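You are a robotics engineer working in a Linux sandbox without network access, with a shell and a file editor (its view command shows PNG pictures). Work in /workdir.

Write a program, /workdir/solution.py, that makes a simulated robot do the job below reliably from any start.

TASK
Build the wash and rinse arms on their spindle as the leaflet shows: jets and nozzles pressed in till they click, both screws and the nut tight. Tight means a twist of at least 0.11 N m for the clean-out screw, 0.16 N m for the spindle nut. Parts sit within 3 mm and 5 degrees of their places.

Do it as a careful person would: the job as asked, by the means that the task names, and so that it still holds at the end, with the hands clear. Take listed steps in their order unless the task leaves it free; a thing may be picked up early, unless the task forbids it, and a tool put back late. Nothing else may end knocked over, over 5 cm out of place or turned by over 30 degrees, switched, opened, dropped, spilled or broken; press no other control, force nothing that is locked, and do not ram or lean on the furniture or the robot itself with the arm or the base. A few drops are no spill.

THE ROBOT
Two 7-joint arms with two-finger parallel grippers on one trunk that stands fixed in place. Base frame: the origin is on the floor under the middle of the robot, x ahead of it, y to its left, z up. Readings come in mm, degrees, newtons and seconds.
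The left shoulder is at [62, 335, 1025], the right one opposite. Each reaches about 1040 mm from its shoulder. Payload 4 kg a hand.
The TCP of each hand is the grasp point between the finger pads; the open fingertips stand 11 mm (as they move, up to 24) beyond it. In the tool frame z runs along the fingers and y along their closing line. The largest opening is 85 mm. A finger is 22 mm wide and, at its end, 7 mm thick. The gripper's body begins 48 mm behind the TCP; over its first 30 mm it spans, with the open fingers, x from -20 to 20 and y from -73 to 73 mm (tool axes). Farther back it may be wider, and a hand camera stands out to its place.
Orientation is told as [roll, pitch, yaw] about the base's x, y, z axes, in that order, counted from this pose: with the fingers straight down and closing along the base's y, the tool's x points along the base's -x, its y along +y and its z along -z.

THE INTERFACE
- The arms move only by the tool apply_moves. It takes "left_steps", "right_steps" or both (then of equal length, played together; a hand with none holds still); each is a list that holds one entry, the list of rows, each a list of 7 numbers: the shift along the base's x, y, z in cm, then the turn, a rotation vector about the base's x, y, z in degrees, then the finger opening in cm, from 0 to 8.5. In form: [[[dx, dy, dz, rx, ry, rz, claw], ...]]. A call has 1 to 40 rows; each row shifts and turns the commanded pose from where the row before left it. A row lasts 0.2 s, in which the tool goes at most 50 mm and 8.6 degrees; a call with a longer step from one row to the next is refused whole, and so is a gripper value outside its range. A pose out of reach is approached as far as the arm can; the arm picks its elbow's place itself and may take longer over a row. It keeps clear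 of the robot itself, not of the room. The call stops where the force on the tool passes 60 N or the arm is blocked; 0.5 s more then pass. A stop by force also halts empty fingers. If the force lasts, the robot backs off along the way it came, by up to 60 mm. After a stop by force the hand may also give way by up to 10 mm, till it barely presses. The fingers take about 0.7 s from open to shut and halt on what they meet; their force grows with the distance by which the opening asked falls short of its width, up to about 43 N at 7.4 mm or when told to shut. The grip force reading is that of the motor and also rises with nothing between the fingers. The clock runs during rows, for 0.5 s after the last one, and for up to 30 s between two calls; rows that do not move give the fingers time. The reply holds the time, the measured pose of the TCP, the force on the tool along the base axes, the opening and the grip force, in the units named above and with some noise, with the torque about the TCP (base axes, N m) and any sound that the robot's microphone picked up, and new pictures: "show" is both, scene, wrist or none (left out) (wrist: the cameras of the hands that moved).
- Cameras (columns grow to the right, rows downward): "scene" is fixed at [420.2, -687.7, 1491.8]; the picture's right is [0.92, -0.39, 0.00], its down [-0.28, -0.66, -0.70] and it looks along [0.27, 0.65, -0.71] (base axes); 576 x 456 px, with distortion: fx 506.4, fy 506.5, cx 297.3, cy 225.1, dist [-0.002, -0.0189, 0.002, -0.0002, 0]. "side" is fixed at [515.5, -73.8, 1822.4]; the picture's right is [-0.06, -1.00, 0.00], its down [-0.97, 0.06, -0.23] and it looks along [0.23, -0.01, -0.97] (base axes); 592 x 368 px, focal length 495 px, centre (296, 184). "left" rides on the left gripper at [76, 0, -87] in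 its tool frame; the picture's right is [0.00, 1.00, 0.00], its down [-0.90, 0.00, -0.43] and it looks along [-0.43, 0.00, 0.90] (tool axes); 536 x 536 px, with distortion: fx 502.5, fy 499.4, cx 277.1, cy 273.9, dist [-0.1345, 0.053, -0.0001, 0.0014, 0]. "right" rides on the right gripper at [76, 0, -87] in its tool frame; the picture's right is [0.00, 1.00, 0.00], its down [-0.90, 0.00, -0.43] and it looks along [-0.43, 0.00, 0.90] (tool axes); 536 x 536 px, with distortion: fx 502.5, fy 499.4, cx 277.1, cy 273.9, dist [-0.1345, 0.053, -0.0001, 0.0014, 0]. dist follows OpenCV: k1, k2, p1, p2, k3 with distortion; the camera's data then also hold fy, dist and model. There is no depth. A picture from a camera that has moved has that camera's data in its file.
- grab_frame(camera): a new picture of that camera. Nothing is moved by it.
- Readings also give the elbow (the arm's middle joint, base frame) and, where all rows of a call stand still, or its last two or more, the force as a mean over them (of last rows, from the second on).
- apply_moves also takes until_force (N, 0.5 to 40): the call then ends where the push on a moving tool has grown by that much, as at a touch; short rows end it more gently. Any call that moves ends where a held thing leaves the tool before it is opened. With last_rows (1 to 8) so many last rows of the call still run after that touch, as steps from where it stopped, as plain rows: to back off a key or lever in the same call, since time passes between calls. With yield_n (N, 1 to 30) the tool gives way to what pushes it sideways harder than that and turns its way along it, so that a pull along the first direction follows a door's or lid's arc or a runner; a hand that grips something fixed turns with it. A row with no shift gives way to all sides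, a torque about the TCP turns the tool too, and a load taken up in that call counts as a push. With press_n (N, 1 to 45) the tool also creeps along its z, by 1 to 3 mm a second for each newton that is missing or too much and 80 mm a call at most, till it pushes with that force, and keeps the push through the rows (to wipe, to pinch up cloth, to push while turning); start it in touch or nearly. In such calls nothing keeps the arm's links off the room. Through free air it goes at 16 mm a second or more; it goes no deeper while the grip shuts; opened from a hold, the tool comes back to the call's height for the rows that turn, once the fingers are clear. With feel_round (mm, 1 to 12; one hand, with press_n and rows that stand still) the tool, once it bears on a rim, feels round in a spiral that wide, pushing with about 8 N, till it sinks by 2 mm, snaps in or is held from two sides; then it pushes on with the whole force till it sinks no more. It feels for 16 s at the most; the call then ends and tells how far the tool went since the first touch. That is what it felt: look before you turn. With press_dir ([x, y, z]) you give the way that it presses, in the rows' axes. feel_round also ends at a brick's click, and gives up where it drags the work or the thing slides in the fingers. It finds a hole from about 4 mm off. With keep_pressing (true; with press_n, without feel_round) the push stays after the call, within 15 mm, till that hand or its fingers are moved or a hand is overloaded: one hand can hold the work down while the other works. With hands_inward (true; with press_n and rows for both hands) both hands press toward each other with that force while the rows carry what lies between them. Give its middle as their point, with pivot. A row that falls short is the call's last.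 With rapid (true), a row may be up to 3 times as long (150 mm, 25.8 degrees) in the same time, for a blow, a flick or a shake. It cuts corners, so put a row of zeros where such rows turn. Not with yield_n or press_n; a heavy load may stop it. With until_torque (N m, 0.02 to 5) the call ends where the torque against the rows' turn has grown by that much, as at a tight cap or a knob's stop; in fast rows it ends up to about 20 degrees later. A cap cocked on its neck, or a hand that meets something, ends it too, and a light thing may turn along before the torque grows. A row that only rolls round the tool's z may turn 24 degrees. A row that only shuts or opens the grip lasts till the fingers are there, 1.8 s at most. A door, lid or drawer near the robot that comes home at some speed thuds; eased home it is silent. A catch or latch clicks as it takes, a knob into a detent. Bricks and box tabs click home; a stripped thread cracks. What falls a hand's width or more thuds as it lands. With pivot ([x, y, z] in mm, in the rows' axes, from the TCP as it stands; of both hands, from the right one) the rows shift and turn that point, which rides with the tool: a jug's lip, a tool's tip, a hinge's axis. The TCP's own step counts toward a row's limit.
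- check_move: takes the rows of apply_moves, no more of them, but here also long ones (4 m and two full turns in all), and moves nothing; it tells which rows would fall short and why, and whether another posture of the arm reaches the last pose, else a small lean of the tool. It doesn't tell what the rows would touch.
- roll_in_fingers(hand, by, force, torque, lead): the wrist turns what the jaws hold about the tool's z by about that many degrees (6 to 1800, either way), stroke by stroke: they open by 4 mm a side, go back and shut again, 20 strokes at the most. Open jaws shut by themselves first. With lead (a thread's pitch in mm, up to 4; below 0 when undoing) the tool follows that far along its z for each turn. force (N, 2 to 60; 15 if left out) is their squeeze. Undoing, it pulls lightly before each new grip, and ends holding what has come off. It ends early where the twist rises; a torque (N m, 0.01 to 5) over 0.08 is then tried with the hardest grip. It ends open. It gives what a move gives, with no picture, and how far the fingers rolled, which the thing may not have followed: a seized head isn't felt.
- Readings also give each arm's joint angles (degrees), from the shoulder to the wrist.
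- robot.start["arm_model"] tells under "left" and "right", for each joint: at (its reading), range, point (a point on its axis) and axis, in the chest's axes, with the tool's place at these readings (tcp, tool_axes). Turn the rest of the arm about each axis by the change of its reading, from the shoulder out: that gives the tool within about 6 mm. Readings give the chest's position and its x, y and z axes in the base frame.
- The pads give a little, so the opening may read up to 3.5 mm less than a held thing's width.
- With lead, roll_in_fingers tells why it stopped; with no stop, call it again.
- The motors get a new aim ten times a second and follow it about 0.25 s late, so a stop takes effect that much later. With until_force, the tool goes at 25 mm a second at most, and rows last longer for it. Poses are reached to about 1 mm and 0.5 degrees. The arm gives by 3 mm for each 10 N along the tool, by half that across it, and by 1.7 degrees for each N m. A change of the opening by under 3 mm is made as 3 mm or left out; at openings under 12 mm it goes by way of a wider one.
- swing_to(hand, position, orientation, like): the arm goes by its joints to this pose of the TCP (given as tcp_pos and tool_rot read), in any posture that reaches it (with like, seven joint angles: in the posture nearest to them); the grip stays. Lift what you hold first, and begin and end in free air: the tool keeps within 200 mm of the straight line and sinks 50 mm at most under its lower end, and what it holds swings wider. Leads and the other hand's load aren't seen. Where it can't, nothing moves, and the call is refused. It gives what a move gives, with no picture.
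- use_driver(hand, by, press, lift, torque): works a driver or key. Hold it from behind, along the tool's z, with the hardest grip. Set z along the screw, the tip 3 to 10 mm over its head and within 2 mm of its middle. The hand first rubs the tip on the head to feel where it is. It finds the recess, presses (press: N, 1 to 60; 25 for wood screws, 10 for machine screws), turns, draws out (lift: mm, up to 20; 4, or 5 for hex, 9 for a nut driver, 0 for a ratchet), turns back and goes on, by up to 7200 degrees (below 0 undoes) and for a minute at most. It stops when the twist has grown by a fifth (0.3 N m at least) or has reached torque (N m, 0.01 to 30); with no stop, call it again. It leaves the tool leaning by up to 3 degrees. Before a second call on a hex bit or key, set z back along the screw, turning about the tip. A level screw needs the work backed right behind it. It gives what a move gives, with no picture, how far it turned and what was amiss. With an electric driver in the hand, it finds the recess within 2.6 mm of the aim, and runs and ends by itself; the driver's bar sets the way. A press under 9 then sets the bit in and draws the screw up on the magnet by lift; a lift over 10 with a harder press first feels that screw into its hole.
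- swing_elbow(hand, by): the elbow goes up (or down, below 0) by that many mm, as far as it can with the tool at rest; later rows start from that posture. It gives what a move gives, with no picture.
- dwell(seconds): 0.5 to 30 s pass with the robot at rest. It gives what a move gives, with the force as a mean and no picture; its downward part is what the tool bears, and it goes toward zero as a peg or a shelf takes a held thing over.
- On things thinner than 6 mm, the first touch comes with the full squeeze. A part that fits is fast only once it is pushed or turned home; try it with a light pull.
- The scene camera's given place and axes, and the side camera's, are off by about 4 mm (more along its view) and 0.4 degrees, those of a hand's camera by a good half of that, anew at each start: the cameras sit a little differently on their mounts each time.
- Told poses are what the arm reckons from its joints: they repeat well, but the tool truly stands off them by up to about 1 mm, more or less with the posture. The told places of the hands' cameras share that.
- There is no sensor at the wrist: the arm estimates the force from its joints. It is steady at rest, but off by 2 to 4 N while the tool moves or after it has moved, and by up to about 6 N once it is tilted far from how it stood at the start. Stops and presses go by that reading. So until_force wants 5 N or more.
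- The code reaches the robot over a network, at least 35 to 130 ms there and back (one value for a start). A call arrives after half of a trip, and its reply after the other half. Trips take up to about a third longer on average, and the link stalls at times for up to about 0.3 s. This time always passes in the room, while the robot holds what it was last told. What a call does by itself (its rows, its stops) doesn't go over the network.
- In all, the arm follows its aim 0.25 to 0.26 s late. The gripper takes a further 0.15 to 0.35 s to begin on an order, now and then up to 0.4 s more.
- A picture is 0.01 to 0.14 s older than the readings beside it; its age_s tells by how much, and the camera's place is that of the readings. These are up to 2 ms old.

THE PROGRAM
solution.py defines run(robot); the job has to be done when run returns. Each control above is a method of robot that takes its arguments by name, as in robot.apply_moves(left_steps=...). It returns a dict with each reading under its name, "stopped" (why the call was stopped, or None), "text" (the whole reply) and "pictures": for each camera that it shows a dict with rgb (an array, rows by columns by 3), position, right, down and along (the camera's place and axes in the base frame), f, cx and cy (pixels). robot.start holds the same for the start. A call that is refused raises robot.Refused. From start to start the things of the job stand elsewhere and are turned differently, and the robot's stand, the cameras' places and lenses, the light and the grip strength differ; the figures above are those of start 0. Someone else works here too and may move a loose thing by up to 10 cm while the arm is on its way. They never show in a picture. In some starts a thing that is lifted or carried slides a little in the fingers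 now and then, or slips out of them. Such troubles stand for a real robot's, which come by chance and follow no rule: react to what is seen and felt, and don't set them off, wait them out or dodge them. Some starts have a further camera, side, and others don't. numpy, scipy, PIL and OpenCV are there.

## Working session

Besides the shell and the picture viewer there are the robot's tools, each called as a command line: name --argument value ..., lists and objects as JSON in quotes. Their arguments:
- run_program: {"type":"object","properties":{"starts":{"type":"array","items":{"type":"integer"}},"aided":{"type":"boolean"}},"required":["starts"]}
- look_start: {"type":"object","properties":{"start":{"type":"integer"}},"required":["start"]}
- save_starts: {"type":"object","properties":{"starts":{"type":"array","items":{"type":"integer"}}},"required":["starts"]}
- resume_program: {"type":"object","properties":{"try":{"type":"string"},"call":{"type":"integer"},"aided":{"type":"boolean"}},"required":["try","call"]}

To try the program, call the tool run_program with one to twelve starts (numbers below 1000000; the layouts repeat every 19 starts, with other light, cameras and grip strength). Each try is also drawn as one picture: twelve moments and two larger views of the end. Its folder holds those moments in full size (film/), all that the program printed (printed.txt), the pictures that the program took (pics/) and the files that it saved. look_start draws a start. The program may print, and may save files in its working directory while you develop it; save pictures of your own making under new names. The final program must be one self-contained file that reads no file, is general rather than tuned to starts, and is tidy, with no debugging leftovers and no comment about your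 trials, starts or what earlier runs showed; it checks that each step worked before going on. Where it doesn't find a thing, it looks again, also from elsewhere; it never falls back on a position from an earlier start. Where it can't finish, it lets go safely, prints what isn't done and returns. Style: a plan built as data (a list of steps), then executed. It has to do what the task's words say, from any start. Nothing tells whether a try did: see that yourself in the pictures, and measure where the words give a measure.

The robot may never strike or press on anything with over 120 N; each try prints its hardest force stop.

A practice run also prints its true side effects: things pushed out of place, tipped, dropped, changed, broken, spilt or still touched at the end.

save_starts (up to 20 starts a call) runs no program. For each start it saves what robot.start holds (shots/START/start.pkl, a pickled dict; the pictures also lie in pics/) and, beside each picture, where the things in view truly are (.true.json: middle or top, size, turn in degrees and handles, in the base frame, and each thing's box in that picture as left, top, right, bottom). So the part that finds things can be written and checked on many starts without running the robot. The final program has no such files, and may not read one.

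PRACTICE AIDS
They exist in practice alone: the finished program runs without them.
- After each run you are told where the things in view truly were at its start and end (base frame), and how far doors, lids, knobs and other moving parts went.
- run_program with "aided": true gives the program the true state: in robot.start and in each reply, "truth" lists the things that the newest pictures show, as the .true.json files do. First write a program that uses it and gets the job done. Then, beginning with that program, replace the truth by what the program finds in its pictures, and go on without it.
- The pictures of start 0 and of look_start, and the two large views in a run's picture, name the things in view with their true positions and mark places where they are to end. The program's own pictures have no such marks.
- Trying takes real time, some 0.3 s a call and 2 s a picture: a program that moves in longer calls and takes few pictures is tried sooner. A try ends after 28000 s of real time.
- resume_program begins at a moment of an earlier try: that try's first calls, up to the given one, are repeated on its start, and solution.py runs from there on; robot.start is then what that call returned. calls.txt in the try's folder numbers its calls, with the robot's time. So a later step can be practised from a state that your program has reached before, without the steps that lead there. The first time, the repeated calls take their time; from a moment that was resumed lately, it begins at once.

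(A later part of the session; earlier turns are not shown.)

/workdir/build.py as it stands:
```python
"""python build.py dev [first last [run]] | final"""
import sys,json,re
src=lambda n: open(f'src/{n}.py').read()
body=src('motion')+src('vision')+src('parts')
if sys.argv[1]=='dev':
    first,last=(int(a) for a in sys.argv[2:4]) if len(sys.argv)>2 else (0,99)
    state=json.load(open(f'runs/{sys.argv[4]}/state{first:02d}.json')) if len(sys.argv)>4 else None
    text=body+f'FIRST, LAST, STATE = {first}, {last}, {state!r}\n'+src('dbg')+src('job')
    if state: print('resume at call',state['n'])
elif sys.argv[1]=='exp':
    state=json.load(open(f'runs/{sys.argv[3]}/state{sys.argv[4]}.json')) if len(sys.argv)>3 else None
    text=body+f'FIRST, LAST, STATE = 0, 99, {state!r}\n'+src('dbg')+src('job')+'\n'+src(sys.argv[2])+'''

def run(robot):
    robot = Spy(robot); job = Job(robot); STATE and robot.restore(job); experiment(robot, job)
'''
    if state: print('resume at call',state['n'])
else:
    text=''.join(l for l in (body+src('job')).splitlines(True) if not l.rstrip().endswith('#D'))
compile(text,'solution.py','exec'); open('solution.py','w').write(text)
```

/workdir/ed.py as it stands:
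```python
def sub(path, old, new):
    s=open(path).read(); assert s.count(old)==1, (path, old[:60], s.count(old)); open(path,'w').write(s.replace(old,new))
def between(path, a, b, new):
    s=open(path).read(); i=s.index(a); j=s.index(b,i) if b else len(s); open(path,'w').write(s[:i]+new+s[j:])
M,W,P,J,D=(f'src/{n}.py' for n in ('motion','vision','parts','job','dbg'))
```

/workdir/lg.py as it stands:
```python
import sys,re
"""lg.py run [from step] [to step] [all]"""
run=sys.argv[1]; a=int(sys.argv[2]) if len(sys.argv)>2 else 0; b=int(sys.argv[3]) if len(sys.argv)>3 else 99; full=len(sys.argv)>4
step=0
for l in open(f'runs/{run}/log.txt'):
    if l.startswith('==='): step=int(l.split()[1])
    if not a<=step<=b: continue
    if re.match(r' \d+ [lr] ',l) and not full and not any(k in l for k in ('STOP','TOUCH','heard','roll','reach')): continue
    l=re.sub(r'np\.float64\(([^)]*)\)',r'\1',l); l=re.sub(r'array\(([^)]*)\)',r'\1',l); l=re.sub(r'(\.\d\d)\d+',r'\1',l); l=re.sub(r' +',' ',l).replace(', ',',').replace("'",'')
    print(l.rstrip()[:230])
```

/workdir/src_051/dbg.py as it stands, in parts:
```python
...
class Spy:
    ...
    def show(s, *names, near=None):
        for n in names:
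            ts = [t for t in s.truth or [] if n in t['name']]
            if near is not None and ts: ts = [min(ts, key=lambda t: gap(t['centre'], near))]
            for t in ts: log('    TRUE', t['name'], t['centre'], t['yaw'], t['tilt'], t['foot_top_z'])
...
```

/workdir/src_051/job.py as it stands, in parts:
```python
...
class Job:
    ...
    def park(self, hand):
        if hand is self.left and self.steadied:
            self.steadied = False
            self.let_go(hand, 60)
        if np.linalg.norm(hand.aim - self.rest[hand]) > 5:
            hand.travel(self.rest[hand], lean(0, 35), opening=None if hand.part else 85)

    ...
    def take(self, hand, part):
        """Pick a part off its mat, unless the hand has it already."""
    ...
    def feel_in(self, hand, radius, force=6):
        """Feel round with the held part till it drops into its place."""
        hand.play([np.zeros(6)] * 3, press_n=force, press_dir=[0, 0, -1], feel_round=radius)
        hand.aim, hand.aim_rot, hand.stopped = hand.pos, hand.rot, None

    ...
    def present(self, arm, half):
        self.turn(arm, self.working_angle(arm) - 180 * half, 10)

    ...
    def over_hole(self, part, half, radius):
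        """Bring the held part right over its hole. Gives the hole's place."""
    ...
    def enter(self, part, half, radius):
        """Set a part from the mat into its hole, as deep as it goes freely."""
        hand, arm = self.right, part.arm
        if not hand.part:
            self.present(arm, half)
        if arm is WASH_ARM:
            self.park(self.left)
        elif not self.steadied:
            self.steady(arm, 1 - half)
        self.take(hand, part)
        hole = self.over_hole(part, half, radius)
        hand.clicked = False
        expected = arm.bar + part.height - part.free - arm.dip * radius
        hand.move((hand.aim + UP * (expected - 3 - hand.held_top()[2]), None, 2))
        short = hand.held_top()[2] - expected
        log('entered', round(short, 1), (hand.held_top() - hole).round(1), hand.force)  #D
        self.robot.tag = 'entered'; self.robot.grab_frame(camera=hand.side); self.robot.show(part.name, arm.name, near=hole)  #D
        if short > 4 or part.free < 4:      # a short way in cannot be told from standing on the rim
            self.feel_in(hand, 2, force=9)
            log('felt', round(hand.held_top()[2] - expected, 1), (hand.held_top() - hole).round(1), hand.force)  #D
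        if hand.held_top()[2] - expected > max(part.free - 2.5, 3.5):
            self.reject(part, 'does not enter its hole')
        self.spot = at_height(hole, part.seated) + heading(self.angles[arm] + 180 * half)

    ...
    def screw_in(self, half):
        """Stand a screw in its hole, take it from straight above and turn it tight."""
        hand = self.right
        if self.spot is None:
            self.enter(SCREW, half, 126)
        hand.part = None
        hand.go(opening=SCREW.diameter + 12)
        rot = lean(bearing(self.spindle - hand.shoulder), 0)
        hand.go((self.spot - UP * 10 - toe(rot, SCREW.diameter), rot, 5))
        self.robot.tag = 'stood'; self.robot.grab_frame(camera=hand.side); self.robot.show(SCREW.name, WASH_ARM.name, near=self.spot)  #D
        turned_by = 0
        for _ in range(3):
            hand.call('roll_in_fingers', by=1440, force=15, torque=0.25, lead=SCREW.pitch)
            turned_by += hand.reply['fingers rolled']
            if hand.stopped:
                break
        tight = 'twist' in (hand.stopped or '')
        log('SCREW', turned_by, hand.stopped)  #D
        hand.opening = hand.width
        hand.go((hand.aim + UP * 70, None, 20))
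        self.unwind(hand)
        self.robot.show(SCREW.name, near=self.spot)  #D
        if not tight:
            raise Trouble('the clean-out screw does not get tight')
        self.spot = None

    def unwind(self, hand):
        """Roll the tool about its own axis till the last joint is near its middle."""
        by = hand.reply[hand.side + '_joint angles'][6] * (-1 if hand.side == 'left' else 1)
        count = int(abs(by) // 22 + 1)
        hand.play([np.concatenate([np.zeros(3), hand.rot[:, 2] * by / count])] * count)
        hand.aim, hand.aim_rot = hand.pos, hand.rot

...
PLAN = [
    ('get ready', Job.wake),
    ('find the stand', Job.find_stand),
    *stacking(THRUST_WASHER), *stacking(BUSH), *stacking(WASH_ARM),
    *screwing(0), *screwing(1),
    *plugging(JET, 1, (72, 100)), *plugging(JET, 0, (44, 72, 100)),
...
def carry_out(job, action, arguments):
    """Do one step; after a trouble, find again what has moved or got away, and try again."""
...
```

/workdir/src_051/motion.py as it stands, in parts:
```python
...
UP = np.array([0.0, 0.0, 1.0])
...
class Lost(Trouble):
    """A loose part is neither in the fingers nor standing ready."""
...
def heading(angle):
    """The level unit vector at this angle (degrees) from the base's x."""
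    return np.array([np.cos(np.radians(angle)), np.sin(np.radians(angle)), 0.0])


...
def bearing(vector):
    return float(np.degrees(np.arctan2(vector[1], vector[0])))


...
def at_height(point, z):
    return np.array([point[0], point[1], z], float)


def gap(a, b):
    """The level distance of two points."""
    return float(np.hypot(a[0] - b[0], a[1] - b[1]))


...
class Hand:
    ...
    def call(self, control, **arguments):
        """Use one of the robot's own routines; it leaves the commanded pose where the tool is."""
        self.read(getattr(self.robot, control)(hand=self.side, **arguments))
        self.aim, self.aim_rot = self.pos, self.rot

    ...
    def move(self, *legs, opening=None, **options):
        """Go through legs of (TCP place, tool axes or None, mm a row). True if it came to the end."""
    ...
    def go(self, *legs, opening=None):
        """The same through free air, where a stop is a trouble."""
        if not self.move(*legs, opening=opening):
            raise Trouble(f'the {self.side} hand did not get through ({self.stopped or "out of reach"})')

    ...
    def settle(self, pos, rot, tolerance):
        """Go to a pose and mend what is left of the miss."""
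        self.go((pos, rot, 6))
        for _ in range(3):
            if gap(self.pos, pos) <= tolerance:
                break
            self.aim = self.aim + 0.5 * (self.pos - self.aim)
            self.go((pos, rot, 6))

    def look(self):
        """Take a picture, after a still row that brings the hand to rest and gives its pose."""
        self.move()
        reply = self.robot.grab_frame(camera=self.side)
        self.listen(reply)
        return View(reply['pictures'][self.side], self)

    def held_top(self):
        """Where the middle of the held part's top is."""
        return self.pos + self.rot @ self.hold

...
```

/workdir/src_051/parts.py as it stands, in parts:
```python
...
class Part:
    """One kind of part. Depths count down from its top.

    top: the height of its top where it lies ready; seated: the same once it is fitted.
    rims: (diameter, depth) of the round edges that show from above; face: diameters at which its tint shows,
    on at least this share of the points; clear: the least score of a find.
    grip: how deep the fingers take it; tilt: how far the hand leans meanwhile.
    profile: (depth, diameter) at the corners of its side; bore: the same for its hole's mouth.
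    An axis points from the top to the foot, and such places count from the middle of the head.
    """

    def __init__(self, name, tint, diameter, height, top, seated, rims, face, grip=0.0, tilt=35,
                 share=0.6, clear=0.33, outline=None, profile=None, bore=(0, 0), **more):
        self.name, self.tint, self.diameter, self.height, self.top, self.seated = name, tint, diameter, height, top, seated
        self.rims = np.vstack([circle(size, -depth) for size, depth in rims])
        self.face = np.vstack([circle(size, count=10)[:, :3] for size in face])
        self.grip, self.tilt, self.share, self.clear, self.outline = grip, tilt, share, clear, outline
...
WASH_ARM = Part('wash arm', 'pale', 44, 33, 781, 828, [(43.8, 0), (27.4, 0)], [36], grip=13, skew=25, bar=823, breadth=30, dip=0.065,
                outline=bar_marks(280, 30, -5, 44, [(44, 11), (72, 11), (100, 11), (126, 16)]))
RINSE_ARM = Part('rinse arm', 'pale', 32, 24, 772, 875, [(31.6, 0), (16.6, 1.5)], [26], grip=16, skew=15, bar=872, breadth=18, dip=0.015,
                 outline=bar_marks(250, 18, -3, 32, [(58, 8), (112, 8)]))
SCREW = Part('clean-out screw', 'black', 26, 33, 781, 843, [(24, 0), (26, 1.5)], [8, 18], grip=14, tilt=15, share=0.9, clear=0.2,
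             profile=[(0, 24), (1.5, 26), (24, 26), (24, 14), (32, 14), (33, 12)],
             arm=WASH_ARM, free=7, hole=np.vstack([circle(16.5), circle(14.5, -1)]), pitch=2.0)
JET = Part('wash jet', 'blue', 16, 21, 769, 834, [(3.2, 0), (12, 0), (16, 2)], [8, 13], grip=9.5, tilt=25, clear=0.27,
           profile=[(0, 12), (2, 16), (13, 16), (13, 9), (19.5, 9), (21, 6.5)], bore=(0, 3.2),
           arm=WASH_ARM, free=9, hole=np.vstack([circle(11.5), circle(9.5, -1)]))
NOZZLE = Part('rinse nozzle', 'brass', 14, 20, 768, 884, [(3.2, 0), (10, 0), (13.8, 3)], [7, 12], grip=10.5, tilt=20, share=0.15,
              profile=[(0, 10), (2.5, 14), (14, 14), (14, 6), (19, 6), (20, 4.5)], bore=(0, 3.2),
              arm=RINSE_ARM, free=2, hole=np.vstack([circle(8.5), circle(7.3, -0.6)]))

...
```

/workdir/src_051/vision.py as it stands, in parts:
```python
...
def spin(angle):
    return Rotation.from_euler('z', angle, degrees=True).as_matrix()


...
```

```bash
cd /workdir && ls runs/054_start410 | tr '\n' ' ' | cut -c1-1500; echo; python lg.py 054_start410 8 8 all | cut -c1-220 | tail -42
```

```text
calls.txt film film.png log.txt p004_r_calib.pkl p007_r_calib.pkl p011_l_calib.pkl p014_l_calib.pkl p017_r_stand.pkl p020_l_survey.pkl p023_l_near.pkl p029_l_held.pkl p033_l_tip.pkl p040_l_placed.pkl p043_l_survey.pkl p046_l_near.pkl p052_l_held.pkl p055_l_tip.pkl p067_l_placed.pkl p070_l_survey.pkl p073_l_near.pkl p079_l_held.pkl p082_l_tip.pkl p095_l_placed.pkl p103_r_arm.pkl p106_r_survey.pkl p109_r_near.pkl p115_r_held.pkl p118_r_hole.pkl p126_r_entered.pkl p129_r_stood.pkl pics printed.txt solution.py state00.json state01.json state02.json state03.json state04.json state05.json state06.json state07.json state08.json state09.json 

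 105 r 1 [599.6,-345.0,1030.3] [0.2,35.2,-179.8] F[-0.8,0.0,-0.5] Tz0.21 w85.3 t162.1/162
find clean-out screw [([725.1,-419.3],0,0.44),([789.8,-419.0],0,0.43)]
 107 r 9 [729.4,-418.5,823.6] [0.3,15.1,-179.7] F[-1.0,-1.0,0.1] Tz0.17 w35.7 t164.8/164
 108 r 1 [729.1,-418.6,823.8] [0.3,15.1,-179.7] F[-1.2,-1.1,-0.3] Tz0.18 w35.7 t165.6/165
near [ 724.93 -419.53 781. ] 0.0 0.27 1.0
 TRUE clean-out screw [725.0,-420.0,765.0] -90.0 0 [748.0,781.0]
 110 r 1 [728.3,-420.0,812.5] [-0.2,14.8,179.7] F[-0.4,-0.5,0.0] Tz0.12 w35.7 t166.5/166
 111 r 5 {until_force: 9} [727.7,-420.1,792.1] [-0.2,14.6,179.7] F[-0.6,0.3,0.3] Tz0.13 w35.7 t168.0/167
 112 r 1 [727.8,-420.3,793.3] [-0.2,15.1,179.7] F[0.0,-0.1,0.8] Tz0.1 w26.0 t169.2/168
 113 r 6 [727.3,-418.7,837.6] [0.3,15.1,-179.6] F[-1.0,-0.7,-0.1] Tz0.18 w26.0 t171.0/170
 114 r 1 [727.6,-419.9,838.3] [0.3,15.1,-179.7] F[-0.9,-0.8,-0.4] Tz0.13 w26.0 t171.8/171
slid [-0. -0. -0.1] 0.0
held clean-out screw shift [1.6 0.39 0. ] 0.33 [ 726.5 -419.6 827.2]
 TRUE clean-out screw [725.0,-420.0,810.0] -90.0 0 [793.0,827.0]
 116 r 10 [577.2,-178.5,896.7] [0.1,14.9,-162.6] F[0.2,-0.6,-1.1] Tz0.16 w26.0 t174.6/174
 117 r 1 [577.3,-178.9,896.5] [0.1,14.9,-162.6] F[0.2,-0.6,-1.1] Tz0.16 w26.0 t175.4/175
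slid [0.8 0.2 1.6] 0.02
held clean-out screw shift [-1.02 -0.35 0. ] 0.4 [ 575.3 -179.5 885.4]
 TRUE clean-out screw [575.0,-180.0,868.0] -72.0 0 [852.0,885.0]
hole [ 740.1 -118.6 828. ] -159.2 0.47 [ 621.81 -163.26 823. ] [-0.6 0.2 0. ] 0.39
 TRUE wash arm [741.0,-119.0,811.0] 21.0 0 [795.0,828.0]
 119 r 3 [624.3,-162.2,889.7] [-0.1,15.1,-162.2] F[-1.2,-1.5,-0.5] Tz0.09 w26.0 t177.2/177
 120 r 4 [623.6,-162.4,869.6] [0.0,15.0,-162.2] F[0.4,-0.6,2.2] Tz0.16 w26.0 t178.5/178
 121 r 1 [623.9,-162.3,870.1] [0.0,15.1,-162.2] F[0.4,-0.5,2.2] Tz0.15 w26.0 t179.3/179
 122 r 1 [623.9,-162.3,870.1] [0.0,15.1,-162.2] F[0.4,-0.5,2.2] Tz0.16 w26.0 t180.1/180
 123 r 1 [623.7,-163.5,869.9] [0.0,15.1,-162.7] F[0.3,-0.4,1.1] Tz0.19 w26.0 t180.9/180
miss [-0.11 -0.82 35.77]
 124 r 11 [624.4,-162.8,851.6] [-0.1,15.3,-162.7] F[-1.2,-0.3,5.7] Tz0.1 w26.0 t183.8/184
 125 r 1 [624.5,-162.9,851.5] [-0.1,15.3,-162.8] F[-1.2,-0.4,5.5] Tz0.1 w26.0 t184.6/185
entered -0.4 [ 0.7 -0.2 17.4] [-1.2 -0.4 5.5]
 TRUE clean-out screw [623.0,-164.0,823.0] -72.0 5 [806.0,841.0]
 TRUE wash arm [742.0,-118.0,813.0] 21.0 5 [785.0,841.0]
 127 r 1 [624.4,-163.0,851.5] [-0.1,15.2,-162.8] F[-0.5,0.0,1.1] Tz0.1 w38.4 t186.2/188
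 128 r 2 [620.9,-163.7,855.2] [-0.2,-0.3,-162.3] F[-0.4,0.6,-1.0] Tz-0.09 w38.4 t187.5/189
 TRUE clean-out screw [625.0,-163.0,833.0] -72.0 0 [816.0,849.0]
 TRUE wash arm [743.0,-118.0,811.0] 21.0 0 [795.0,828.0]
 130 r roll {by: 1440,force: 15,torque: 0.25,lead: 2.0} [624.5,-167.0,851.2] [0.4,0.0,7.3] F[-0.1,0.4,-0.7] Tz0.12 w38.4 t251.5/278 fingers rolled: 910.0|strokes: 6
 131 r roll {by: 1440,force: 15,torque: 0.25,lead: 2.0} [623.6,-163.6,850.1] [0.0,-0.3,68.1] F[-0.6,-0.9,0.7] Tz0.13 w38.4 t278.6/317 fingers rolled: 144.0|strokes: 3 STOP the twist at the wrist rose to the torque asked 
SCREW 1054.0 the twist at the wrist rose to the torque asked for
 132 r 4 [622.8,-163.5,920.1] [0.0,-0.3,68.1] F[-0.9,0.3,-0.3] Tz-0.05 w38.4 t280.0/318
 133 r 6 [623.9,-164.0,920.2] [0.0,0.1,-176.4] F[-0.2,-0.3,-0.1] Tz0.0 w38.4 t281.9/319
 TRUE clean-out screw [625.0,-162.0,827.0] -70.0 0 [810.0,843.0]
```

```bash
cd /workdir && for r in runs/04[68]_start*; do [ -f $r/log.txt ] && awk '/^=== (8|10) /{f=1} /^=== (9|11) /{f=0} f && /^(entered|felt|SCREW)/' $r/log.txt | sed 's/the twist at.*//' | tr '\n' '|' | tr -s ' ' | cut -c1-230 | sed "s|^|${r: -3} |"; echo; done 2>/dev/null | grep -v '^$' | tail -30; python lg.py 055_start410 8 8 all | cut -c1-200 | tail -12;  python lg.py 057_start410 8 8 all | cut -c1-200 | tail -12
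```

```text
320 entered 1.0 [-0.5 -0.6 18.8] [-1.7 -1.7 7.6]|SCREW 1044.0 |entered -0.8 [-0.7 0.5 17. ] [-3.6 -1.2 6.5]|SCREW 1081.0 |
321 entered 0.3 [-1.3 -0.5 18.1] [-4.7 -1.9 8.8]|SCREW 1051.0 |entered 1.1 [-1.1 -1. 18.9] [-4.9 -2.8 7.9]|SCREW 1087.0 |
322 entered 0.7 [-0.1 -0.3 18.5] [-2.7 -0.6 6.6]|SCREW 1054.0 |entered 1.0 [-1. -0.7 18.8] [-4. -1.4 6.9]|SCREW 1054.0 |
323 entered -0.4 [-0.7 -0.8 17.4] [-5.4 -1.4 5.2]|SCREW 1053.0 |entered 1.8 [-0.4 -0.5 19.6] [-7.2 -1.5 8. ]|SCREW 1053.0 |
324 entered 0.7 [-0.3 -0.8 18.5] [-1.5 -2. 9.1]|SCREW 1044.0 |entered 0.3 [-1.3 -0.4 18.1] [-3.3 -0.6 5.7]|SCREW 1081.0 |
325 entered -0.6 [-0. -0.1 17.2] [-1.6 -2.8 2.8]|SCREW 1054.0 |entered 1.1 [-0.9 0.9 18.9] [-1.5 -2.9 4.7]|SCREW 1053.0 |
326 entered -0.5 [-0.8 -0.3 17.3] [-4.6 -0.9 6.5]|SCREW 1053.0 |entered 0.8 [-1.1 -0.8 18.6] [-3.1 -0.2 6.4]|SCREW 1053.0 |
327 entered 1.5 [ 0.5 -0.2 19.4] [-1.3 -3.4 7.4]|SCREW 1054.0 |entered -1.4 [-1.3 -0.2 16.4] [-1.7 -1.5 3.9]|SCREW 1054.0 |
328 entered -0.6 [ 0.3 0.3 17.2] [-1.6 0. 3. ]|SCREW 1060.0 |entered 1.9 [-0.1 0.9 19.7] [-2.9 0.4 6.8]|SCREW 1053.0 |
329 entered 1.3 [-0.4 -0. 19.1] [-1.9 -1.9 7.6]|SCREW 1054.0 |entered 0.3 [-1.1 -0.4 18.1] [-4.5 -3.4 7.5]|SCREW 1053.0 |
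330 entered 0.1 [-0.3 -0. 17.9] [-3.7 -1. 5.5]|SCREW 1054.0 |entered 1.5 [-0.9 0.1 19.3] [-7.4 -2.5 8.3]|SCREW 1060.0 |
331 entered -0.5 [ 0.5 0.6 17.3] [2.3 1.9 4.7]|SCREW 1087.0 |entered 1.3 [-0.7 0.2 19.1] [-3. -0.7 8. ]|SCREW 1044.0 |
332 entered -1.0 [-0.6 -1. 16.8] [-4.1 -2. 4.2]|SCREW 1087.0 |entered 0.4 [-2.1 -0.8 18.2] [-6.7 -2.6 8.8]|SCREW 1087.0 |
333 entered 0.6 [-0.6 -0.4 18.4] [-2.8 -0.5 5.4]|SCREW 1054.0 |entered -0.6 [-1.2 -0.7 17.2] [-2.7 -1.1 4.1]|SCREW 1054.0 |
334 entered -0.3 [-0.4 -0.4 17.5] [-5. -1.5 5.8]|SCREW 1054.0 |entered 0.9 [-1.1 -0.1 18.7] [-4.4 0. 6.9]|SCREW 1053.0 |
335 entered 0.8 [-0.8 -0.1 18.6] [-0.5 -1.2 7.6]|SCREW 1060.0 |entered 1.1 [-1. 0.1 18.9] [-3.3 -2.1 7.6]|SCREW 1053.0 |
336 entered 1.4 [-0.1 0.4 19.2] [-1.1 -1. 6.1]|SCREW 1081.0 |entered 0.5 [-0.7 -0.5 18.3] [-2.7 -2.7 7.2]|SCREW 1087.0 |
337 entered 0.4 [-0.5 0.1 18.2] [-1.6 -2. 7.6]|SCREW 1054.0 |entered 1.3 [-0. -0.8 19.1] [-3.1 -1.5 6.5]|SCREW 1060.0 |
338 entered 0.5 [ 0.7 0.2 18.3] [ 0.1 -0.2 5.8]|SCREW 1043.0 |entered 3.7 [ 0.5 0.9 21.5] [-2.1 -0.9 11.1]|SCREW 1081.0 |
339 entered 1.2 [-0.1 -0.2 19. ] [-2.5 -2.2 7.8]|SCREW 1044.0 |entered -1.1 [-1.4 -1.3 16.7] [-4.7 -2.7 4.7]|SCREW 1040.0 |
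340 entered 0.3 [-1.5 -0.9 18.1] [-3.7 -3. 9.8]|SCREW 1081.0 |entered 0.2 [-1.3 -0.9 18. ] [-4.5 -1.5 11. ]|SCREW 1040.0 |
341 entered -0.1 [-0.5 -0.1 17.7] [-1.5 -0.5 5. ]|SCREW 1053.0 |entered 0.4 [-1.4 0.2 18.2] [-4.2 -1.7 10.6]|SCREW 1054.0 |
342 entered 0.6 [-0.3 -0.5 18.4] [-2.8 -0.5 4.9]|SCREW 1053.0 |entered 0.8 [-0.1 -0.5 18.6] [-3. -0.8 5.1]|SCREW 1054.0 |
343 entered 0.5 [-0.5 -1. 18.3] [-3.7 0.2 3.9]|SCREW 1081.0 |entered 2.0 [-0.5 -0.6 19.8] [-4. -0.7 6.3]|SCREW 1081.0 |Traceback (most recent call last):
  File "/workdir/lg.py", line 5, in <module>
    for l in open(f'runs/{run}/log.txt'):
             ~~~~^^^^^^^^^^^^^^^^^^^^^^^
FileNotFoundError: [Errno 2] No such file or directory: 'runs/055_start410/log.txt'
Traceback (most recent call last):
  File "/workdir/lg.py", line 5, in <module>
    for l in open(f'runs/{run}/log.txt'):
             ~~~~^^^^^^^^^^^^^^^^^^^^^^^
FileNotFoundError: [Errno 2] No such file or directory: 'runs/057_start410/log.txt'
```

```bash
cd /workdir && ls runs/052_start410/pics | tr '\n' ' '; echo; tail -22 runs/052_start410/calls.txt | cut -c1-260; cat runs/052_start410/printed.txt | head
```

```text
000_left.json 000_left.png 000_right.json 000_right.png 000_scene.json 000_scene.png 000_side.json 000_side.png 005_right.json 005_right.png 008_right.json 008_right.png 013_left.json 013_left.png 016_left.json 016_left.png 020_right.json 020_right.png 023_left.json 023_left.png 027_left.json 027_left.png 034_left.json 034_left.png 039_left.json 039_left.png 048_left.json 048_left.png 051_left.json 051_left.png 055_left.json 055_left.png 062_left.json 062_left.png 066_left.json 066_left.png 078_left.json 078_left.png 081_left.json 081_left.png 085_left.json 085_left.png 092_left.json 092_left.png 097_left.json 097_left.png 112_left.json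 112_left.png 123_right.json 123_right.png 126_right.json 126_right.png 130_right.json 130_right.png 136_right.json 136_right.png 140_right.json 140_right.png 
139 208.1 s apply_moves
140 209.4 s apply_moves
141 213.0 s apply_moves
142 215.7 s roll_in_fingers
143 217.1 s apply_moves
144 217.8 s apply_moves
145 219.2 s apply_moves
146 222.6 s apply_moves
147 225.3 s roll_in_fingers
148 226.6 s apply_moves
149 227.4 s apply_moves
150 228.8 s apply_moves
151 232.2 s apply_moves
152 234.8 s roll_in_fingers
153 236.2 s apply_moves
154 237.0 s apply_moves
155 238.2 s apply_moves
156 239.6 s apply_moves
157 241.7 s apply_moves
158 242.5 s apply_moves
159 243.9 s apply_moves
160 244.8 s apply_moves
Stopped, because the clean-out screw does not get tight. Not done:
- turn a clean-out screw tight into the wash arm
- see where the wash arm points
- turn a clean-out screw tight into the wash arm
- see where the wash arm points
- press a wash jet into the wash arm till it clicks
- press a wash jet into the wash arm till it clicks
- press a wash jet into the wash arm till it clicks
- press a wash jet into the wash arm till it clicks
- press a wash jet into the wash arm till it clicks
```

```bash
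cd /workdir && cat > src/e13.py <<'E'
def experiment(robot, job):
    hand, part, arm, half, radius = job.right, SCREW, WASH_ARM, 0, 126
    job.present(arm, half); job.park(job.left); job.take(hand, part)
    def tell(label, hole):
        robot.tag = label; robot.grab_frame(camera='right')
        ts = {t['name']: t for t in robot.truth if gap(t['centre'], hole) < 20 or t['name'] == 'wash arm'}
        s, a = ts.get(part.name), ts.get(arm.name)
        out = heading(job.angles[arm] + 180 * half)
        d = (hand.held_top() - hole) @ spin(bearing(out))
        log('X', label, 'top', hand.held_top()[2].round(1), 'out/tan', d[:2].round(1), 'F', (hand.force @ spin(bearing(out))).round(1), s and (s['tilt'], s['foot_top_z']), a and (a['tilt'], a['yaw'], a['foot_top_z']))
    for dr, dt in ((0, 0), (-1.5, 0), (-2.5, 0), (-3.5, 0), (1.5, 0), (2.5, 0), (3.5, 0), (0, 2.5), (0, -3.5), (-2, 2), (-4.5, 0)):
        hole = job.over_hole(part, half, radius)
        out = heading(job.angles[arm] + 180 * half)
        hand.settle(hand.aim + out * dr + np.cross(UP, out) * dt, hand.aim_rot, 0.3)
        log('X ---', dr, dt)
        expected = arm.bar + part.height - part.free - arm.dip * radius
        hand.move((hand.aim + UP * (expected - 3 - hand.held_top()[2]), None, 2))
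        tell('entered', hole)
        job.feel_in(hand, 3, force=9)
        log('X', [l for l in hand.reply['text'].splitlines() if 'felt' in l or 'stopped' in l or 'feel' in l or 'touch' in l], hand.reply['clock'])
        tell('felt', hole)
        hand.go((at_height(hand.aim, hand.aim[2] + 849 - hand.held_top()[2]), None, 3))
        tell('level', hole)
        hand.go((hand.aim + UP * 30, None, 4))
E
python build.py exp e13 054_start410 08
```

```text
resume at call 95
```

resume_program --try "054_start410" --call 95 --aided true

```text
start 410: the program ran to its end; ended at 480 s after 216 calls; force stops 0; side effects: wash arms end is still touched; picture: runs/059_start410/film.png
truly, at the start (base frame, mm): spindle stand middle [742.0, -118.0, 820.0], turned -85.0 degrees; thrust washer middle [599.0, 332.0, 752.0], turned -73.0 degrees; bearing bush middle [616.0, 277.0, 765.0], turned -73.0 degrees; wash arm middle [779.0, 270.0, 764.0], turned -73.0 degrees; arm spacer middle [631.0, 225.0, 759.0], turned -73.0 degrees; rinse arm middle [708.0, 248.0, 760.0], turned -73.0 degrees; top washer middle [647.0, 173.0, 752.0], turned -73.0 degrees; clean-out screw middle [790.0, -420.0, 765.0], turned -90.0 degrees; clean-out screw middle [725.0, -420.0, 765.0], turned -90.0 degrees; wash jet middle [790.0, -265.0, 759.0], turned -90.0 degrees; wash jet middle [790.0, -315.0, 759.0], turned -90.0 degrees; wash jet middle [790.0, -365.0, 759.0], turned -90.0 degrees; wash jet middle [725.0, -265.0, 759.0], turned -90.0 degrees; wash jet middle [725.0, -315.0, 759.0], turned -90.0 degrees; wash jet middle [725.0, -365.0, 759.0], turned -90.0 degrees; rinse nozzle middle [660.0, -265.0, 758.0], turned -90.0 degrees
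truly, at the end (base frame, mm): spindle stand middle [740.0, -119.0, 820.0], turned -85.0 degrees; thrust washer middle [740.0, -119.0, 790.0], turned -103.0 degrees; bearing bush middle [739.0, -120.0, 812.0], turned -98.0 degrees; wash arm middle [739.0, -120.0, 811.0], turned 22.0 degrees; arm spacer middle [631.0, 225.0, 759.0], turned -73.0 degrees; rinse arm middle [708.0, 248.0, 760.0], turned -73.0 degrees; top washer middle [647.0, 173.0, 752.0], turned -73.0 degrees; clean-out screw middle [790.0, -420.0, 765.0], turned -90.0 degrees; clean-out screw middle [621.0, -169.0, 861.0], turned -61.0 degrees; wash jet middle [790.0, -265.0, 759.0], turned -90.0 degrees; wash jet middle [790.0, -315.0, 759.0], turned -90.0 degrees; wash jet middle [790.0, -365.0, 759.0], turned -90.0 degrees; wash jet middle [725.0, -265.0, 759.0], turned -90.0 degrees; wash jet middle [725.0, -315.0, 759.0], turned -90.0 degrees; wash jet middle [725.0, -365.0, 759.0], turned -90.0 degrees; rinse nozzle middle [660.0, -265.0, 758.0], turned -90.0 degrees
```

```bash
cd /workdir && grep -E '^(X|hole|held|TROUBLE)' runs/059_start410/log.txt | cut -c1-330
```

```text
held clean-out screw shift [1.2  0.06 0.  ] 0.32 [ 726.3 -419.3  826.3]
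held clean-out screw shift [-0.33  0.27  0.  ] 0.41 [ 574.9 -178.9  885.8]
hole [ 740.4 -118.6  828. ] -159.3 0.41 [ 621.89 -163.44  823.  ] [-0.6 -0.4  0. ] 0.36
X --- 0 0
X entered top 839.7 out/tan [-0.7  0.1] F [-1.8 -0.4  4.8] (5, [806.0, 841.0]) (5, 21.0, [785.0, 841.0])
X ['the right tool went since the first touch: [-0.1, -0.7, -1.3]'] 201.7
X felt top 837.9 out/tan [-0.4  0.8] F [-3.8 -0.2  7.7] (6, [804.0, 840.0]) (6, 21.0, [783.0, 844.0])
X level top 842.7 out/tan [-0.5  1.2] F [-8.  -0.3 -2.9] (4, [809.0, 844.0]) (3, 21.0, [788.0, 838.0])
held clean-out screw shift [ 0.41 -0.03  0.  ] 0.39 [ 575.  -178.9  885.2]
hole [ 740.3 -118.6  828. ] -158.8 0.45 [ 622.25 -164.41  823.  ] [-0.6 -0.2  0. ] 0.38
X --- -1.5 0
X entered top 839.9 out/tan [-1.2  0. ] F [1.6 0.5 4.3] (5, [806.0, 841.0]) (5, 21.0, [785.0, 841.0])
X ['the right tool went since the first touch: [-0.9, 0.0, -1.7]'] 233.1
X felt top 838.0 out/tan [-0.6 -0.4] F [-5.4  0.8  8.5] (6, [804.0, 839.0]) (6, 21.0, [783.0, 844.0])
X level top 842.6 out/tan [-0.7 -0.6] F [-11.8   1.1  -2.7] (4, [809.0, 844.0]) (4, 21.0, [788.0, 839.0])
held clean-out screw shift [ 0.17 -0.22  0.  ] 0.4 [ 575.3 -179.7  886.5]
hole [ 740.4 -118.8  828. ] -159.1 0.42 [ 622.1 -163.8  823. ] [-0.6  0.   0. ] 0.37
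X --- -2.5 0
X entered top 843.2 out/tan [-3.2  0.6] F [ 1.8  0.8 10.5] (6, [809.0, 845.0]) (6, 21.0, [783.0, 843.0])
X ['the right tool went since the first touch: [-2.8, -0.6, -4.3]', 'stopped in row 3 (right hand): it sank and bears again, or is held from two sides; the commanded pose is now the measured one'] 253.7
X felt top 838.8 out/tan [-0.5  0.1] F [-0.4 -0.   3.6] (5, [805.0, 840.0]) (5, 21.0, [784.0, 842.0])
X level top 847.1 out/tan [-0.9  0.3] F [-0.7  0.5 -2.2] (1, [814.0, 848.0]) (1, 21.0, [793.0, 830.0])
held clean-out screw shift [-0.57  0.53  0.  ] 0.4 [ 574.9 -179.7  886.3]
hole [ 740.4 -118.8  828. ] -159.3 0.46 [ 622.89 -162.95  823.  ] [0.3 0.4 0. ] 0.38
X --- -3.5 0
X entered top 844.3 out/tan [-4.4  0.1] F [2.4 1.2 9.6] (2, [811.0, 845.0]) (6, 21.0, [783.0, 843.0])
X ['the right tool went since the first touch: [-5.1, -3.0, -5.2]', 'stopped in row 3 (right hand): it sank and bears again, or is held from two sides; the commanded pose is now the measured one'] 271.9
X felt top 838.7 out/tan [1.1 1. ] F [-2.6  0.7  2.4] (5, [805.0, 841.0]) (5, 21.0, [784.0, 842.0])
X level top 846.1 out/tan [0.8 0.8] F [-4.   1.1 -3.2] (1, [813.0, 847.0]) (1, 21.0, [792.0, 831.0])
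held clean-out screw shift [-0.26 -0.02  0.  ] 0.41 [ 574.5 -179.2  887.7]
hole [ 740.2 -118.3  828. ] -158.9 0.41 [ 621.96 -163.99  823.  ] [-0.7 -0.3  0. ] 0.34
X --- 1.5 0
X entered top 842.2 out/tan [0.6 0.1] F [-0.2  0.8  7.9] (2, [809.0, 843.0]) (5, 21.0, [783.0, 843.0])
X ['the right tool went since the first touch: [-1.5, 0.3, -4.4]'] 304.5
X felt top 837.7 out/tan [ 1.  -0.9] F [-14.6  -0.4   4.4] (6, [804.0, 840.0]) (6, 21.0, [783.0, 844.0])
X level top 845.9 out/tan [ 2.9 -1. ] F [-12.2  -0.9  -1.1] (9, [812.0, 849.0]) (2, 21.0, [791.0, 834.0])
held clean-out screw shift [0.68 0.08 0.  ] 0.39 [ 575.7 -179.1  885.7]
hole [ 738.7 -121.3  828. ] -160.5 0.38 [ 619.63 -163.37  823.  ] [-0.3 -0.1  0. ] 0.38
X --- 2.5 0
X entered top 840.1 out/tan [ 0.1 -0.1] F [-2.7  0.3  3. ] (4, [807.0, 842.0]) (4, 20.0, [786.0, 840.0])
X ['the right tool went since the first touch: [1.2, -0.4, -1.4]'] 336.1
X felt top 837.7 out/tan [-0.5  0.6] F [4.  0.9 7.9] (5, [804.0, 840.0]) (6, 21.0, [783.0, 843.0])
X level top 842.0 out/tan [-0.6  0.3] F [-2.4  0.4 -3.1] (4, [809.0, 844.0]) (3, 21.0, [788.0, 838.0])
held clean-out screw shift [ 0.24 -0.36  0.  ] 0.38 [ 574.9 -176.5  887.2]
hole [ 738.9 -121.7  828. ] -160.3 0.4 [ 620.07 -164.76  823.  ] [-0.2 -0.6  0. ] 0.39
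X --- 3.5 0
X entered top 842.5 out/tan [2.3 0.1] F [-0.1  0.9  8.7] (1, [810.0, 843.0]) (5, 21.0, [784.0, 843.0])
X ['the right tool went since the first touch: [0.3, 0.5, -0.9]'] 370.3
X felt top 841.4 out/tan [ 1.9 -0.1] F [2.4 0.4 8.6] (1, [809.0, 843.0]) (6, 21.0, [783.0, 844.0])
X level top 844.1 out/tan [1.8 0.5] F [ 0.1 -1.  -0.8] (1, [812.0, 845.0]) (5, 21.0, [785.0, 841.0])
held clean-out screw shift [-0.4   0.06  0.  ] 0.41 [ 574.8 -176.9  886.3]
hole [ 740.  -118.5  828. ] -158.7 0.37 [ 622.27 -164.56  823.  ] [-0.3 -0.3  0. ] 0.34
X --- 0 2.5
X entered top 843.3 out/tan [0.2 3.1] F [2.2 0.5 8.2] (1, [811.0, 844.0]) (5, 22.0, [783.0, 843.0])
X ['the right tool went since the first touch: [-2.9, 0.6, -4.8]', 'stopped in row 3 (right hand): it sank and bears again, or is held from two sides; the commanded pose is now the measured one'] 390.1
X felt top 838.3 out/tan [2.6 1.5] F [0.7 0.2 3.5] (5, [805.0, 841.0]) (5, 22.0, [784.0, 842.0])
X level top 846.8 out/tan [2.  1.5] F [-1.7 -0.4 -1.7] (1, [814.0, 848.0]) (1, 22.0, [793.0, 830.0])
held clean-out screw shift [0.26 0.02 0.  ] 0.44 [ 576.  -180.6  885.9]
hole [ 738.9 -121.5  828. ] -159.1 0.37 [ 620.91 -166.87  823.  ] [-0.2 -0.5  0. ] 0.37
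X --- 0 -3.5
X entered top 843.0 out/tan [-0.6 -2.9] F [0.9 0.9 8.2] (3, [810.0, 844.0]) (5, 22.0, [783.0, 843.0])
X ['the right tool went since the first touch: [-0.5, -3.0, -4.8]', 'stopped in row 3 (right hand): it sank and bears again, or is held from two sides; the commanded pose is now the measured one'] 418.1
X felt top 838.1 out/tan [0.6 0.1] F [-2.4 -0.8  2.4] (5, [805.0, 840.0]) (5, 22.0, [784.0, 843.0])
X level top 845.5 out/tan [ 0.2 -0.5] F [-4.3 -0.5 -2.5] (2, [813.0, 847.0]) (2, 22.0, [792.0, 832.0])
held clean-out screw shift [ 1.64 -0.45  0.  ] 0.4 [ 577.2 -178.7  885.3]
hole [ 738.9 -121.3  828. ] -158.9 0.41 [ 621.25 -167.26  823.  ] [-0.1 -0.6  0. ] 0.39
X --- -2 2
X entered top 841.1 out/tan [-1.3  2.2] F [0.7 1.2 6.8] (5, [805.0, 840.0]) (5, 23.0, [784.0, 842.0])
X ['the right tool went since the first touch: [-0.5, 0.0, -1.3]'] 454.0
X felt top 839.6 out/tan [-0.6  1.9] F [ 0.3  0.2 11.8] (6, [804.0, 839.0]) (6, 23.0, [783.0, 844.0])
X level top 841.5 out/tan [-0.8  2.3] F [-6.8  0.5  0.9] (5, [806.0, 841.0]) (5, 23.0, [785.0, 842.0])
held clean-out screw shift [0.09 0.29 0.  ] 0.41 [ 577.9 -178.8  886.3]
hole [ 738.9 -121.3  828. ] -158.3 0.43 [ 621.55 -168.44  823.  ] [-0.3 -0.5  0. ] 0.41
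X --- -4.5 0
X entered top 845.5 out/tan [-4.9  0. ] F [ 2.6  0.4 11.1] (4, [810.0, 845.0]) (6, 23.0, [783.0, 844.0])
X ['the right tool went since the first touch: [-4.3, -1.0, -4.4]', 'stopped in row 3 (right hand): it sank and bears again, or is held from two sides; the commanded pose is now the measured one'] 475.3
X felt top 840.7 out/tan [-0.6 -0.5] F [-1.6  0.4  1.6] (5, [805.0, 841.0]) (5, 22.0, [784.0, 842.0])
X level top 845.9 out/tan [-1.2 -0.7] F [-4.5  0.3 -2.9] (3, [811.0, 845.0]) (3, 22.0, [790.0, 835.0])
```

```bash
cd /workdir && grep -rh "hold nothing" runs/05[3-7]_start410/ --include=*.txt | head -3 | cut -c1-400; python - <<'E'
from ed import *
sub(J,"""        if short > 4 or part.free < 4:      # a short way in cannot be told from standing on the rim
            self.feel_in(hand, 2, force=9)
""","""        if short > part.doubt:      # it may be standing on the rim, with the arm tipped under it
            self.feel_in(hand, max(2, part.diameter / 9), force=9)
""")
sub(J,"if hand.held_top()[2] - expected > max(part.free - 2.5, 3.5):","if hand.held_top()[2] - expected > part.leeway:")
sub(P,"arm=WASH_ARM, free=7, hole","arm=WASH_ARM, free=7, doubt=1, leeway=1.5, hole")
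sub(P,"arm=WASH_ARM, free=9, hole","arm=WASH_ARM, free=9, doubt=3.5, leeway=6.5, hole")
sub(P,"arm=RINSE_ARM, free=2, hole","arm=RINSE_ARM, free=2, doubt=-9, leeway=3.5, hole")
sub(P,"""    An axis points from the top""","""    free: how deep it goes into its hole unpressed; by doubt short of that the hand feels round, by leeway it starts anew.
    An axis points from the top""")
sub(J,"""        turned_by = 0
        for _ in range(3):
            hand.call('roll_in_fingers', by=1440, force=15, torque=0.25, lead=SCREW.pitch)
            turned_by += hand.reply['fingers rolled']
            if hand.stopped:
                break
        tight = 'twist' in (hand.stopped or '')
        log('SCREW', turned_by, hand.stopped)  #D
        hand.opening = hand.width
        hand.go((hand.aim + UP * 70, None, 20))
        self.unwind(hand)
        self.robot.show(SCREW.name, near=self.spot)  #D
        if not tight:
""","""        for _ in range(3):
            hand.call('roll_in_fingers', by=1440, force=15, torque=0.25, lead=SCREW.pitch)
            if hand.stopped:
                break
        tight, gone = 'twist' in (hand.stopped or ''), hand.width < SCREW.diameter / 2 or 'hold nothing' in hand.reply['text']
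        log('SCREW', hand.stopped)  #D
        hand.opening = hand.width
        hand.go((hand.aim + UP * 70, None, 20))
        self.unwind(hand)
        self.robot.show(SCREW.name, near=self.spot)  #D
        if gone:
            self.spot = None
            raise Lost(hand, SCREW, 'has left its hole')
        if not tight:
""")
E
cat > src/e14.py <<'E'
def experiment(robot, job):
    hand = job.right
    real = job.over_hole
    def off(part, half, radius):
        hole = real(part, half, radius)
        out = heading(job.angles[WASH_ARM] + 180 * half)
        hand.settle(hand.aim - out * 3.2, hand.aim_rot, 0.3)
        job.over_hole = real
        return hole
    job.over_hole = off
    SCREW.doubt = SCREW.leeway = 9
    enter = job.enter
    def once(*a):
        enter(*a); SCREW.doubt, SCREW.leeway = 1, 1.5
    job.enter = once
    for name, action, *arguments in PLAN[8:12]:
        log('===', name)
        carry_out(job, action, arguments)
        job.over_hole = off
E
python build.py exp e14 054_start410 08
```

```text
stopped: the jaws are shut, and hold nothing
the jaws are shut, and hold nothing
resume at call 95
```

resume_program --try "054_start410" --call 95 --aided true

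```text
start 410: the program ran to its end; ended at 460 s after 95 calls; force stops 0; side effects: none; picture: runs/060_start410/film.png
truly, at the start (base frame, mm): spindle stand middle [742.0, -118.0, 820.0], turned -85.0 degrees; thrust washer middle [599.0, 332.0, 752.0], turned -73.0 degrees; bearing bush middle [616.0, 277.0, 765.0], turned -73.0 degrees; wash arm middle [779.0, 270.0, 764.0], turned -73.0 degrees; arm spacer middle [631.0, 225.0, 759.0], turned -73.0 degrees; rinse arm middle [708.0, 248.0, 760.0], turned -73.0 degrees; top washer middle [647.0, 173.0, 752.0], turned -73.0 degrees; clean-out screw middle [790.0, -420.0, 765.0], turned -90.0 degrees; clean-out screw middle [725.0, -420.0, 765.0], turned -90.0 degrees; wash jet middle [790.0, -265.0, 759.0], turned -90.0 degrees; wash jet middle [790.0, -315.0, 759.0], turned -90.0 degrees; wash jet middle [790.0, -365.0, 759.0], turned -90.0 degrees; wash jet middle [725.0, -265.0, 759.0], turned -90.0 degrees; wash jet middle [725.0, -315.0, 759.0], turned -90.0 degrees; wash jet middle [725.0, -365.0, 759.0], turned -90.0 degrees; rinse nozzle middle [660.0, -265.0, 758.0], turned -90.0 degrees
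truly, at the end (base frame, mm): spindle stand middle [742.0, -118.0, 820.0], turned -85.0 degrees; thrust washer middle [742.0, -118.0, 790.0], turned -91.0 degrees; bearing bush middle [742.0, -118.0, 812.0], turned -84.0 degrees; wash arm middle [742.0, -118.0, 811.0], turned -163.0 degrees; arm spacer middle [631.0, 225.0, 759.0], turned -73.0 degrees; rinse arm middle [708.0, 248.0, 760.0], turned -73.0 degrees; top washer middle [647.0, 173.0, 752.0], turned -73.0 degrees; clean-out screw middle [622.0, -154.0, 827.0], turned -75.0 degrees; clean-out screw middle [863.0, -81.0, 827.0], turned 105.0 degrees; wash jet middle [790.0, -265.0, 759.0], turned -90.0 degrees; wash jet middle [790.0, -315.0, 759.0], turned -90.0 degrees; wash jet middle [790.0, -365.0, 759.0], turned -90.0 degrees; wash jet middle [725.0, -265.0, 759.0], turned -90.0 degrees; wash jet middle [725.0, -315.0, 759.0], turned -90.0 degrees; wash jet middle [725.0, -365.0, 759.0], turned -90.0 degrees; rinse nozzle middle [660.0, -265.0, 758.0], turned -90.0 degrees
```

```bash
cd /workdir && grep -E '^(===|entered|felt|SCREW|TROUBLE|locate|ways|set down| +TRUE clean)' runs/060_start410/log.txt | cut -c1-200; grep -n "doubt\|leeway\|gone" src/*.py | cut -c1-200
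```

```text
=== turn a clean-out screw tight into the wash arm
    TRUE clean-out screw [725.0, -420.0, 765.0] -90.0 0 [748.0, 781.0]
    TRUE clean-out screw [725.0, -420.0, 810.0] -90.0 0 [793.0, 827.0]
    TRUE clean-out screw [574.0, -180.0, 870.0] -72.0 0 [853.0, 886.0]
entered -1.1 [ 0.6  0.5 16.7] [-5.6 -2.1  4. ]
    TRUE clean-out screw [623.0, -163.0, 824.0] -72.0 5 [806.0, 841.0]
    TRUE clean-out screw [625.0, -162.0, 833.0] -72.0 0 [816.0, 849.0]
SCREW the twist at the wrist rose to the torque asked for
    TRUE clean-out screw [623.0, -158.0, 827.0] -73.0 0 [810.0, 843.0]
=== see where the wash arm points
=== turn a clean-out screw tight into the wash arm
    TRUE clean-out screw [790.0, -420.0, 765.0] -90.0 0 [748.0, 781.0]
    TRUE clean-out screw [790.0, -420.0, 810.0] -90.0 0 [793.0, 826.0]
    TRUE clean-out screw [574.0, -180.0, 870.0] -73.0 0 [853.0, 886.0]
entered 0.6 [ 0.3  0.3 18.4] [-6.8 -3.8  7.6]
    TRUE clean-out screw [623.0, -163.0, 825.0] -73.0 4 [808.0, 843.0]
    TRUE clean-out screw [624.0, -163.0, 833.0] -73.0 0 [816.0, 849.0]
SCREW the twist at the wrist rose to the torque asked for
    TRUE clean-out screw [622.0, -154.0, 827.0] -75.0 0 [810.0, 843.0]
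=== see where the wash arm points
src/e14.py:11:    SCREW.doubt = SCREW.leeway = 9
src/e14.py:14:        enter(*a); SCREW.doubt, SCREW.leeway = 1, 1.5
src/job.py:492:        if short > part.doubt:      # it may be standing on the rim, with the arm tipped under it
src/job.py:495:        if hand.held_top()[2] - expected > part.leeway:
src/job.py:537:        gone = hand.held_top()[2] < spot[2] - 6 - dip and score < part.clear
src/job.py:539:        if gone and not hand.clicked:
src/job.py:619:        tight, gone = 'twist' in (hand.stopped or ''), hand.width < SCREW.diameter / 2 or 'hold nothing' in hand.reply['text']
src/job.py:625:        if gone:
src/parts.py:31:    free: how deep it goes into its hole unpressed; by doubt short of that the hand feels round, by leeway it starts anew.
src/parts.py:102:             arm=WASH_ARM, free=7, doubt=1, leeway=1.5, hole=np.vstack([circle(16.5), circle(14.5, -1)]), pitch=2.0)
src/parts.py:105:           arm=WASH_ARM, free=9, doubt=3.5, leeway=6.5, hole=np.vstack([circle(11.5), circle(9.5, -1)]))
src/parts.py:108:              arm=RINSE_ARM, free=2, doubt=-9, leeway=3.5, hole=np.vstack([circle(8.5), circle(7.3, -0.6)]))
```

```bash
cd /workdir && sed -i 's/out \* 3.2/out * 5.0/' src/e14.py && python build.py exp e14 054_start410 08
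```

```text
resume at call 95
```

resume_program --try "054_start410" --call 95 --aided true

```text
start 410: the program crashed; ended at 867 s after 547 calls; force stops 0; side effects: wash arms end on the floor; picture: runs/061_start410/film.png
truly, at the start (base frame, mm): spindle stand middle [742.0, -118.0, 820.0], turned -85.0 degrees; thrust washer middle [599.0, 332.0, 752.0], turned -73.0 degrees; bearing bush middle [616.0, 277.0, 765.0], turned -73.0 degrees; wash arm middle [779.0, 270.0, 764.0], turned -73.0 degrees; arm spacer middle [631.0, 225.0, 759.0], turned -73.0 degrees; rinse arm middle [708.0, 248.0, 760.0], turned -73.0 degrees; top washer middle [647.0, 173.0, 752.0], turned -73.0 degrees; clean-out screw middle [790.0, -420.0, 765.0], turned -90.0 degrees; clean-out screw middle [725.0, -420.0, 765.0], turned -90.0 degrees; wash jet middle [790.0, -265.0, 759.0], turned -90.0 degrees; wash jet middle [790.0, -315.0, 759.0], turned -90.0 degrees; wash jet middle [790.0, -365.0, 759.0], turned -90.0 degrees; wash jet middle [725.0, -265.0, 759.0], turned -90.0 degrees; wash jet middle [725.0, -315.0, 759.0], turned -90.0 degrees; wash jet middle [725.0, -365.0, 759.0], turned -90.0 degrees; rinse nozzle middle [660.0, -265.0, 758.0], turned -90.0 degrees
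truly, at the end (base frame, mm): spindle stand middle [742.0, -118.0, 820.0], turned -85.0 degrees; thrust washer middle [742.0, -118.0, 790.0], turned -104.0 degrees; bearing bush middle [742.0, -118.0, 812.0], turned -100.0 degrees; wash arm middle [743.0, -118.0, 811.0], turned 21.0 degrees; arm spacer middle [631.0, 225.0, 759.0], turned -73.0 degrees; rinse arm middle [708.0, 248.0, 760.0], turned -73.0 degrees; top washer middle [647.0, 173.0, 752.0], turned -73.0 degrees; clean-out screw middle [790.0, -420.0, 765.0], turned -90.0 degrees; clean-out screw middle [-56.0, -551.0, 13.0], turned -64.0 degrees; wash jet middle [790.0, -265.0, 759.0], turned -90.0 degrees; wash jet middle [790.0, -315.0, 759.0], turned -90.0 degrees; wash jet middle [790.0, -365.0, 759.0], turned -90.0 degrees; wash jet middle [725.0, -265.0, 759.0], turned -90.0 degrees; wash jet middle [725.0, -315.0, 759.0], turned -90.0 degrees; wash jet middle [725.0, -365.0, 759.0], turned -90.0 degrees; rinse nozzle middle [660.0, -265.0, 758.0], turned -90.0 degrees
Traceback (most recent call last):
  File "solution.py", line 1485, in run
    robot = Spy(robot); job = Job(robot); STATE and robot.restore(job); experiment(robot, job)
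                                                                        ~~~~~~~~~~^^^^^^^^^^^^
  File "solution.py", line 1480, in experiment
    carry_out(job, action, arguments)
    ~~~~~~~~~^^^^^^^^^^^^^^^^^^^^^^^^
  File "solution.py", line 1437, in carry_out
    job.recover(hand, hand.astray)
    ~~~~~~~~~~~^^^^^^^^^^^^^^^^^^^
  File "solution.py", line 900, in recover
    middle, axis, floor, posts = self.hunt(hand, part)
                                 ~~~~~~~~~^^^^^^^^^^^^
  File "solution.py", line 944, in hunt
    raise Trouble(f'the {part.name} is not to be found')
<run_path>.Trouble: the clean-out screw is not to be found
```

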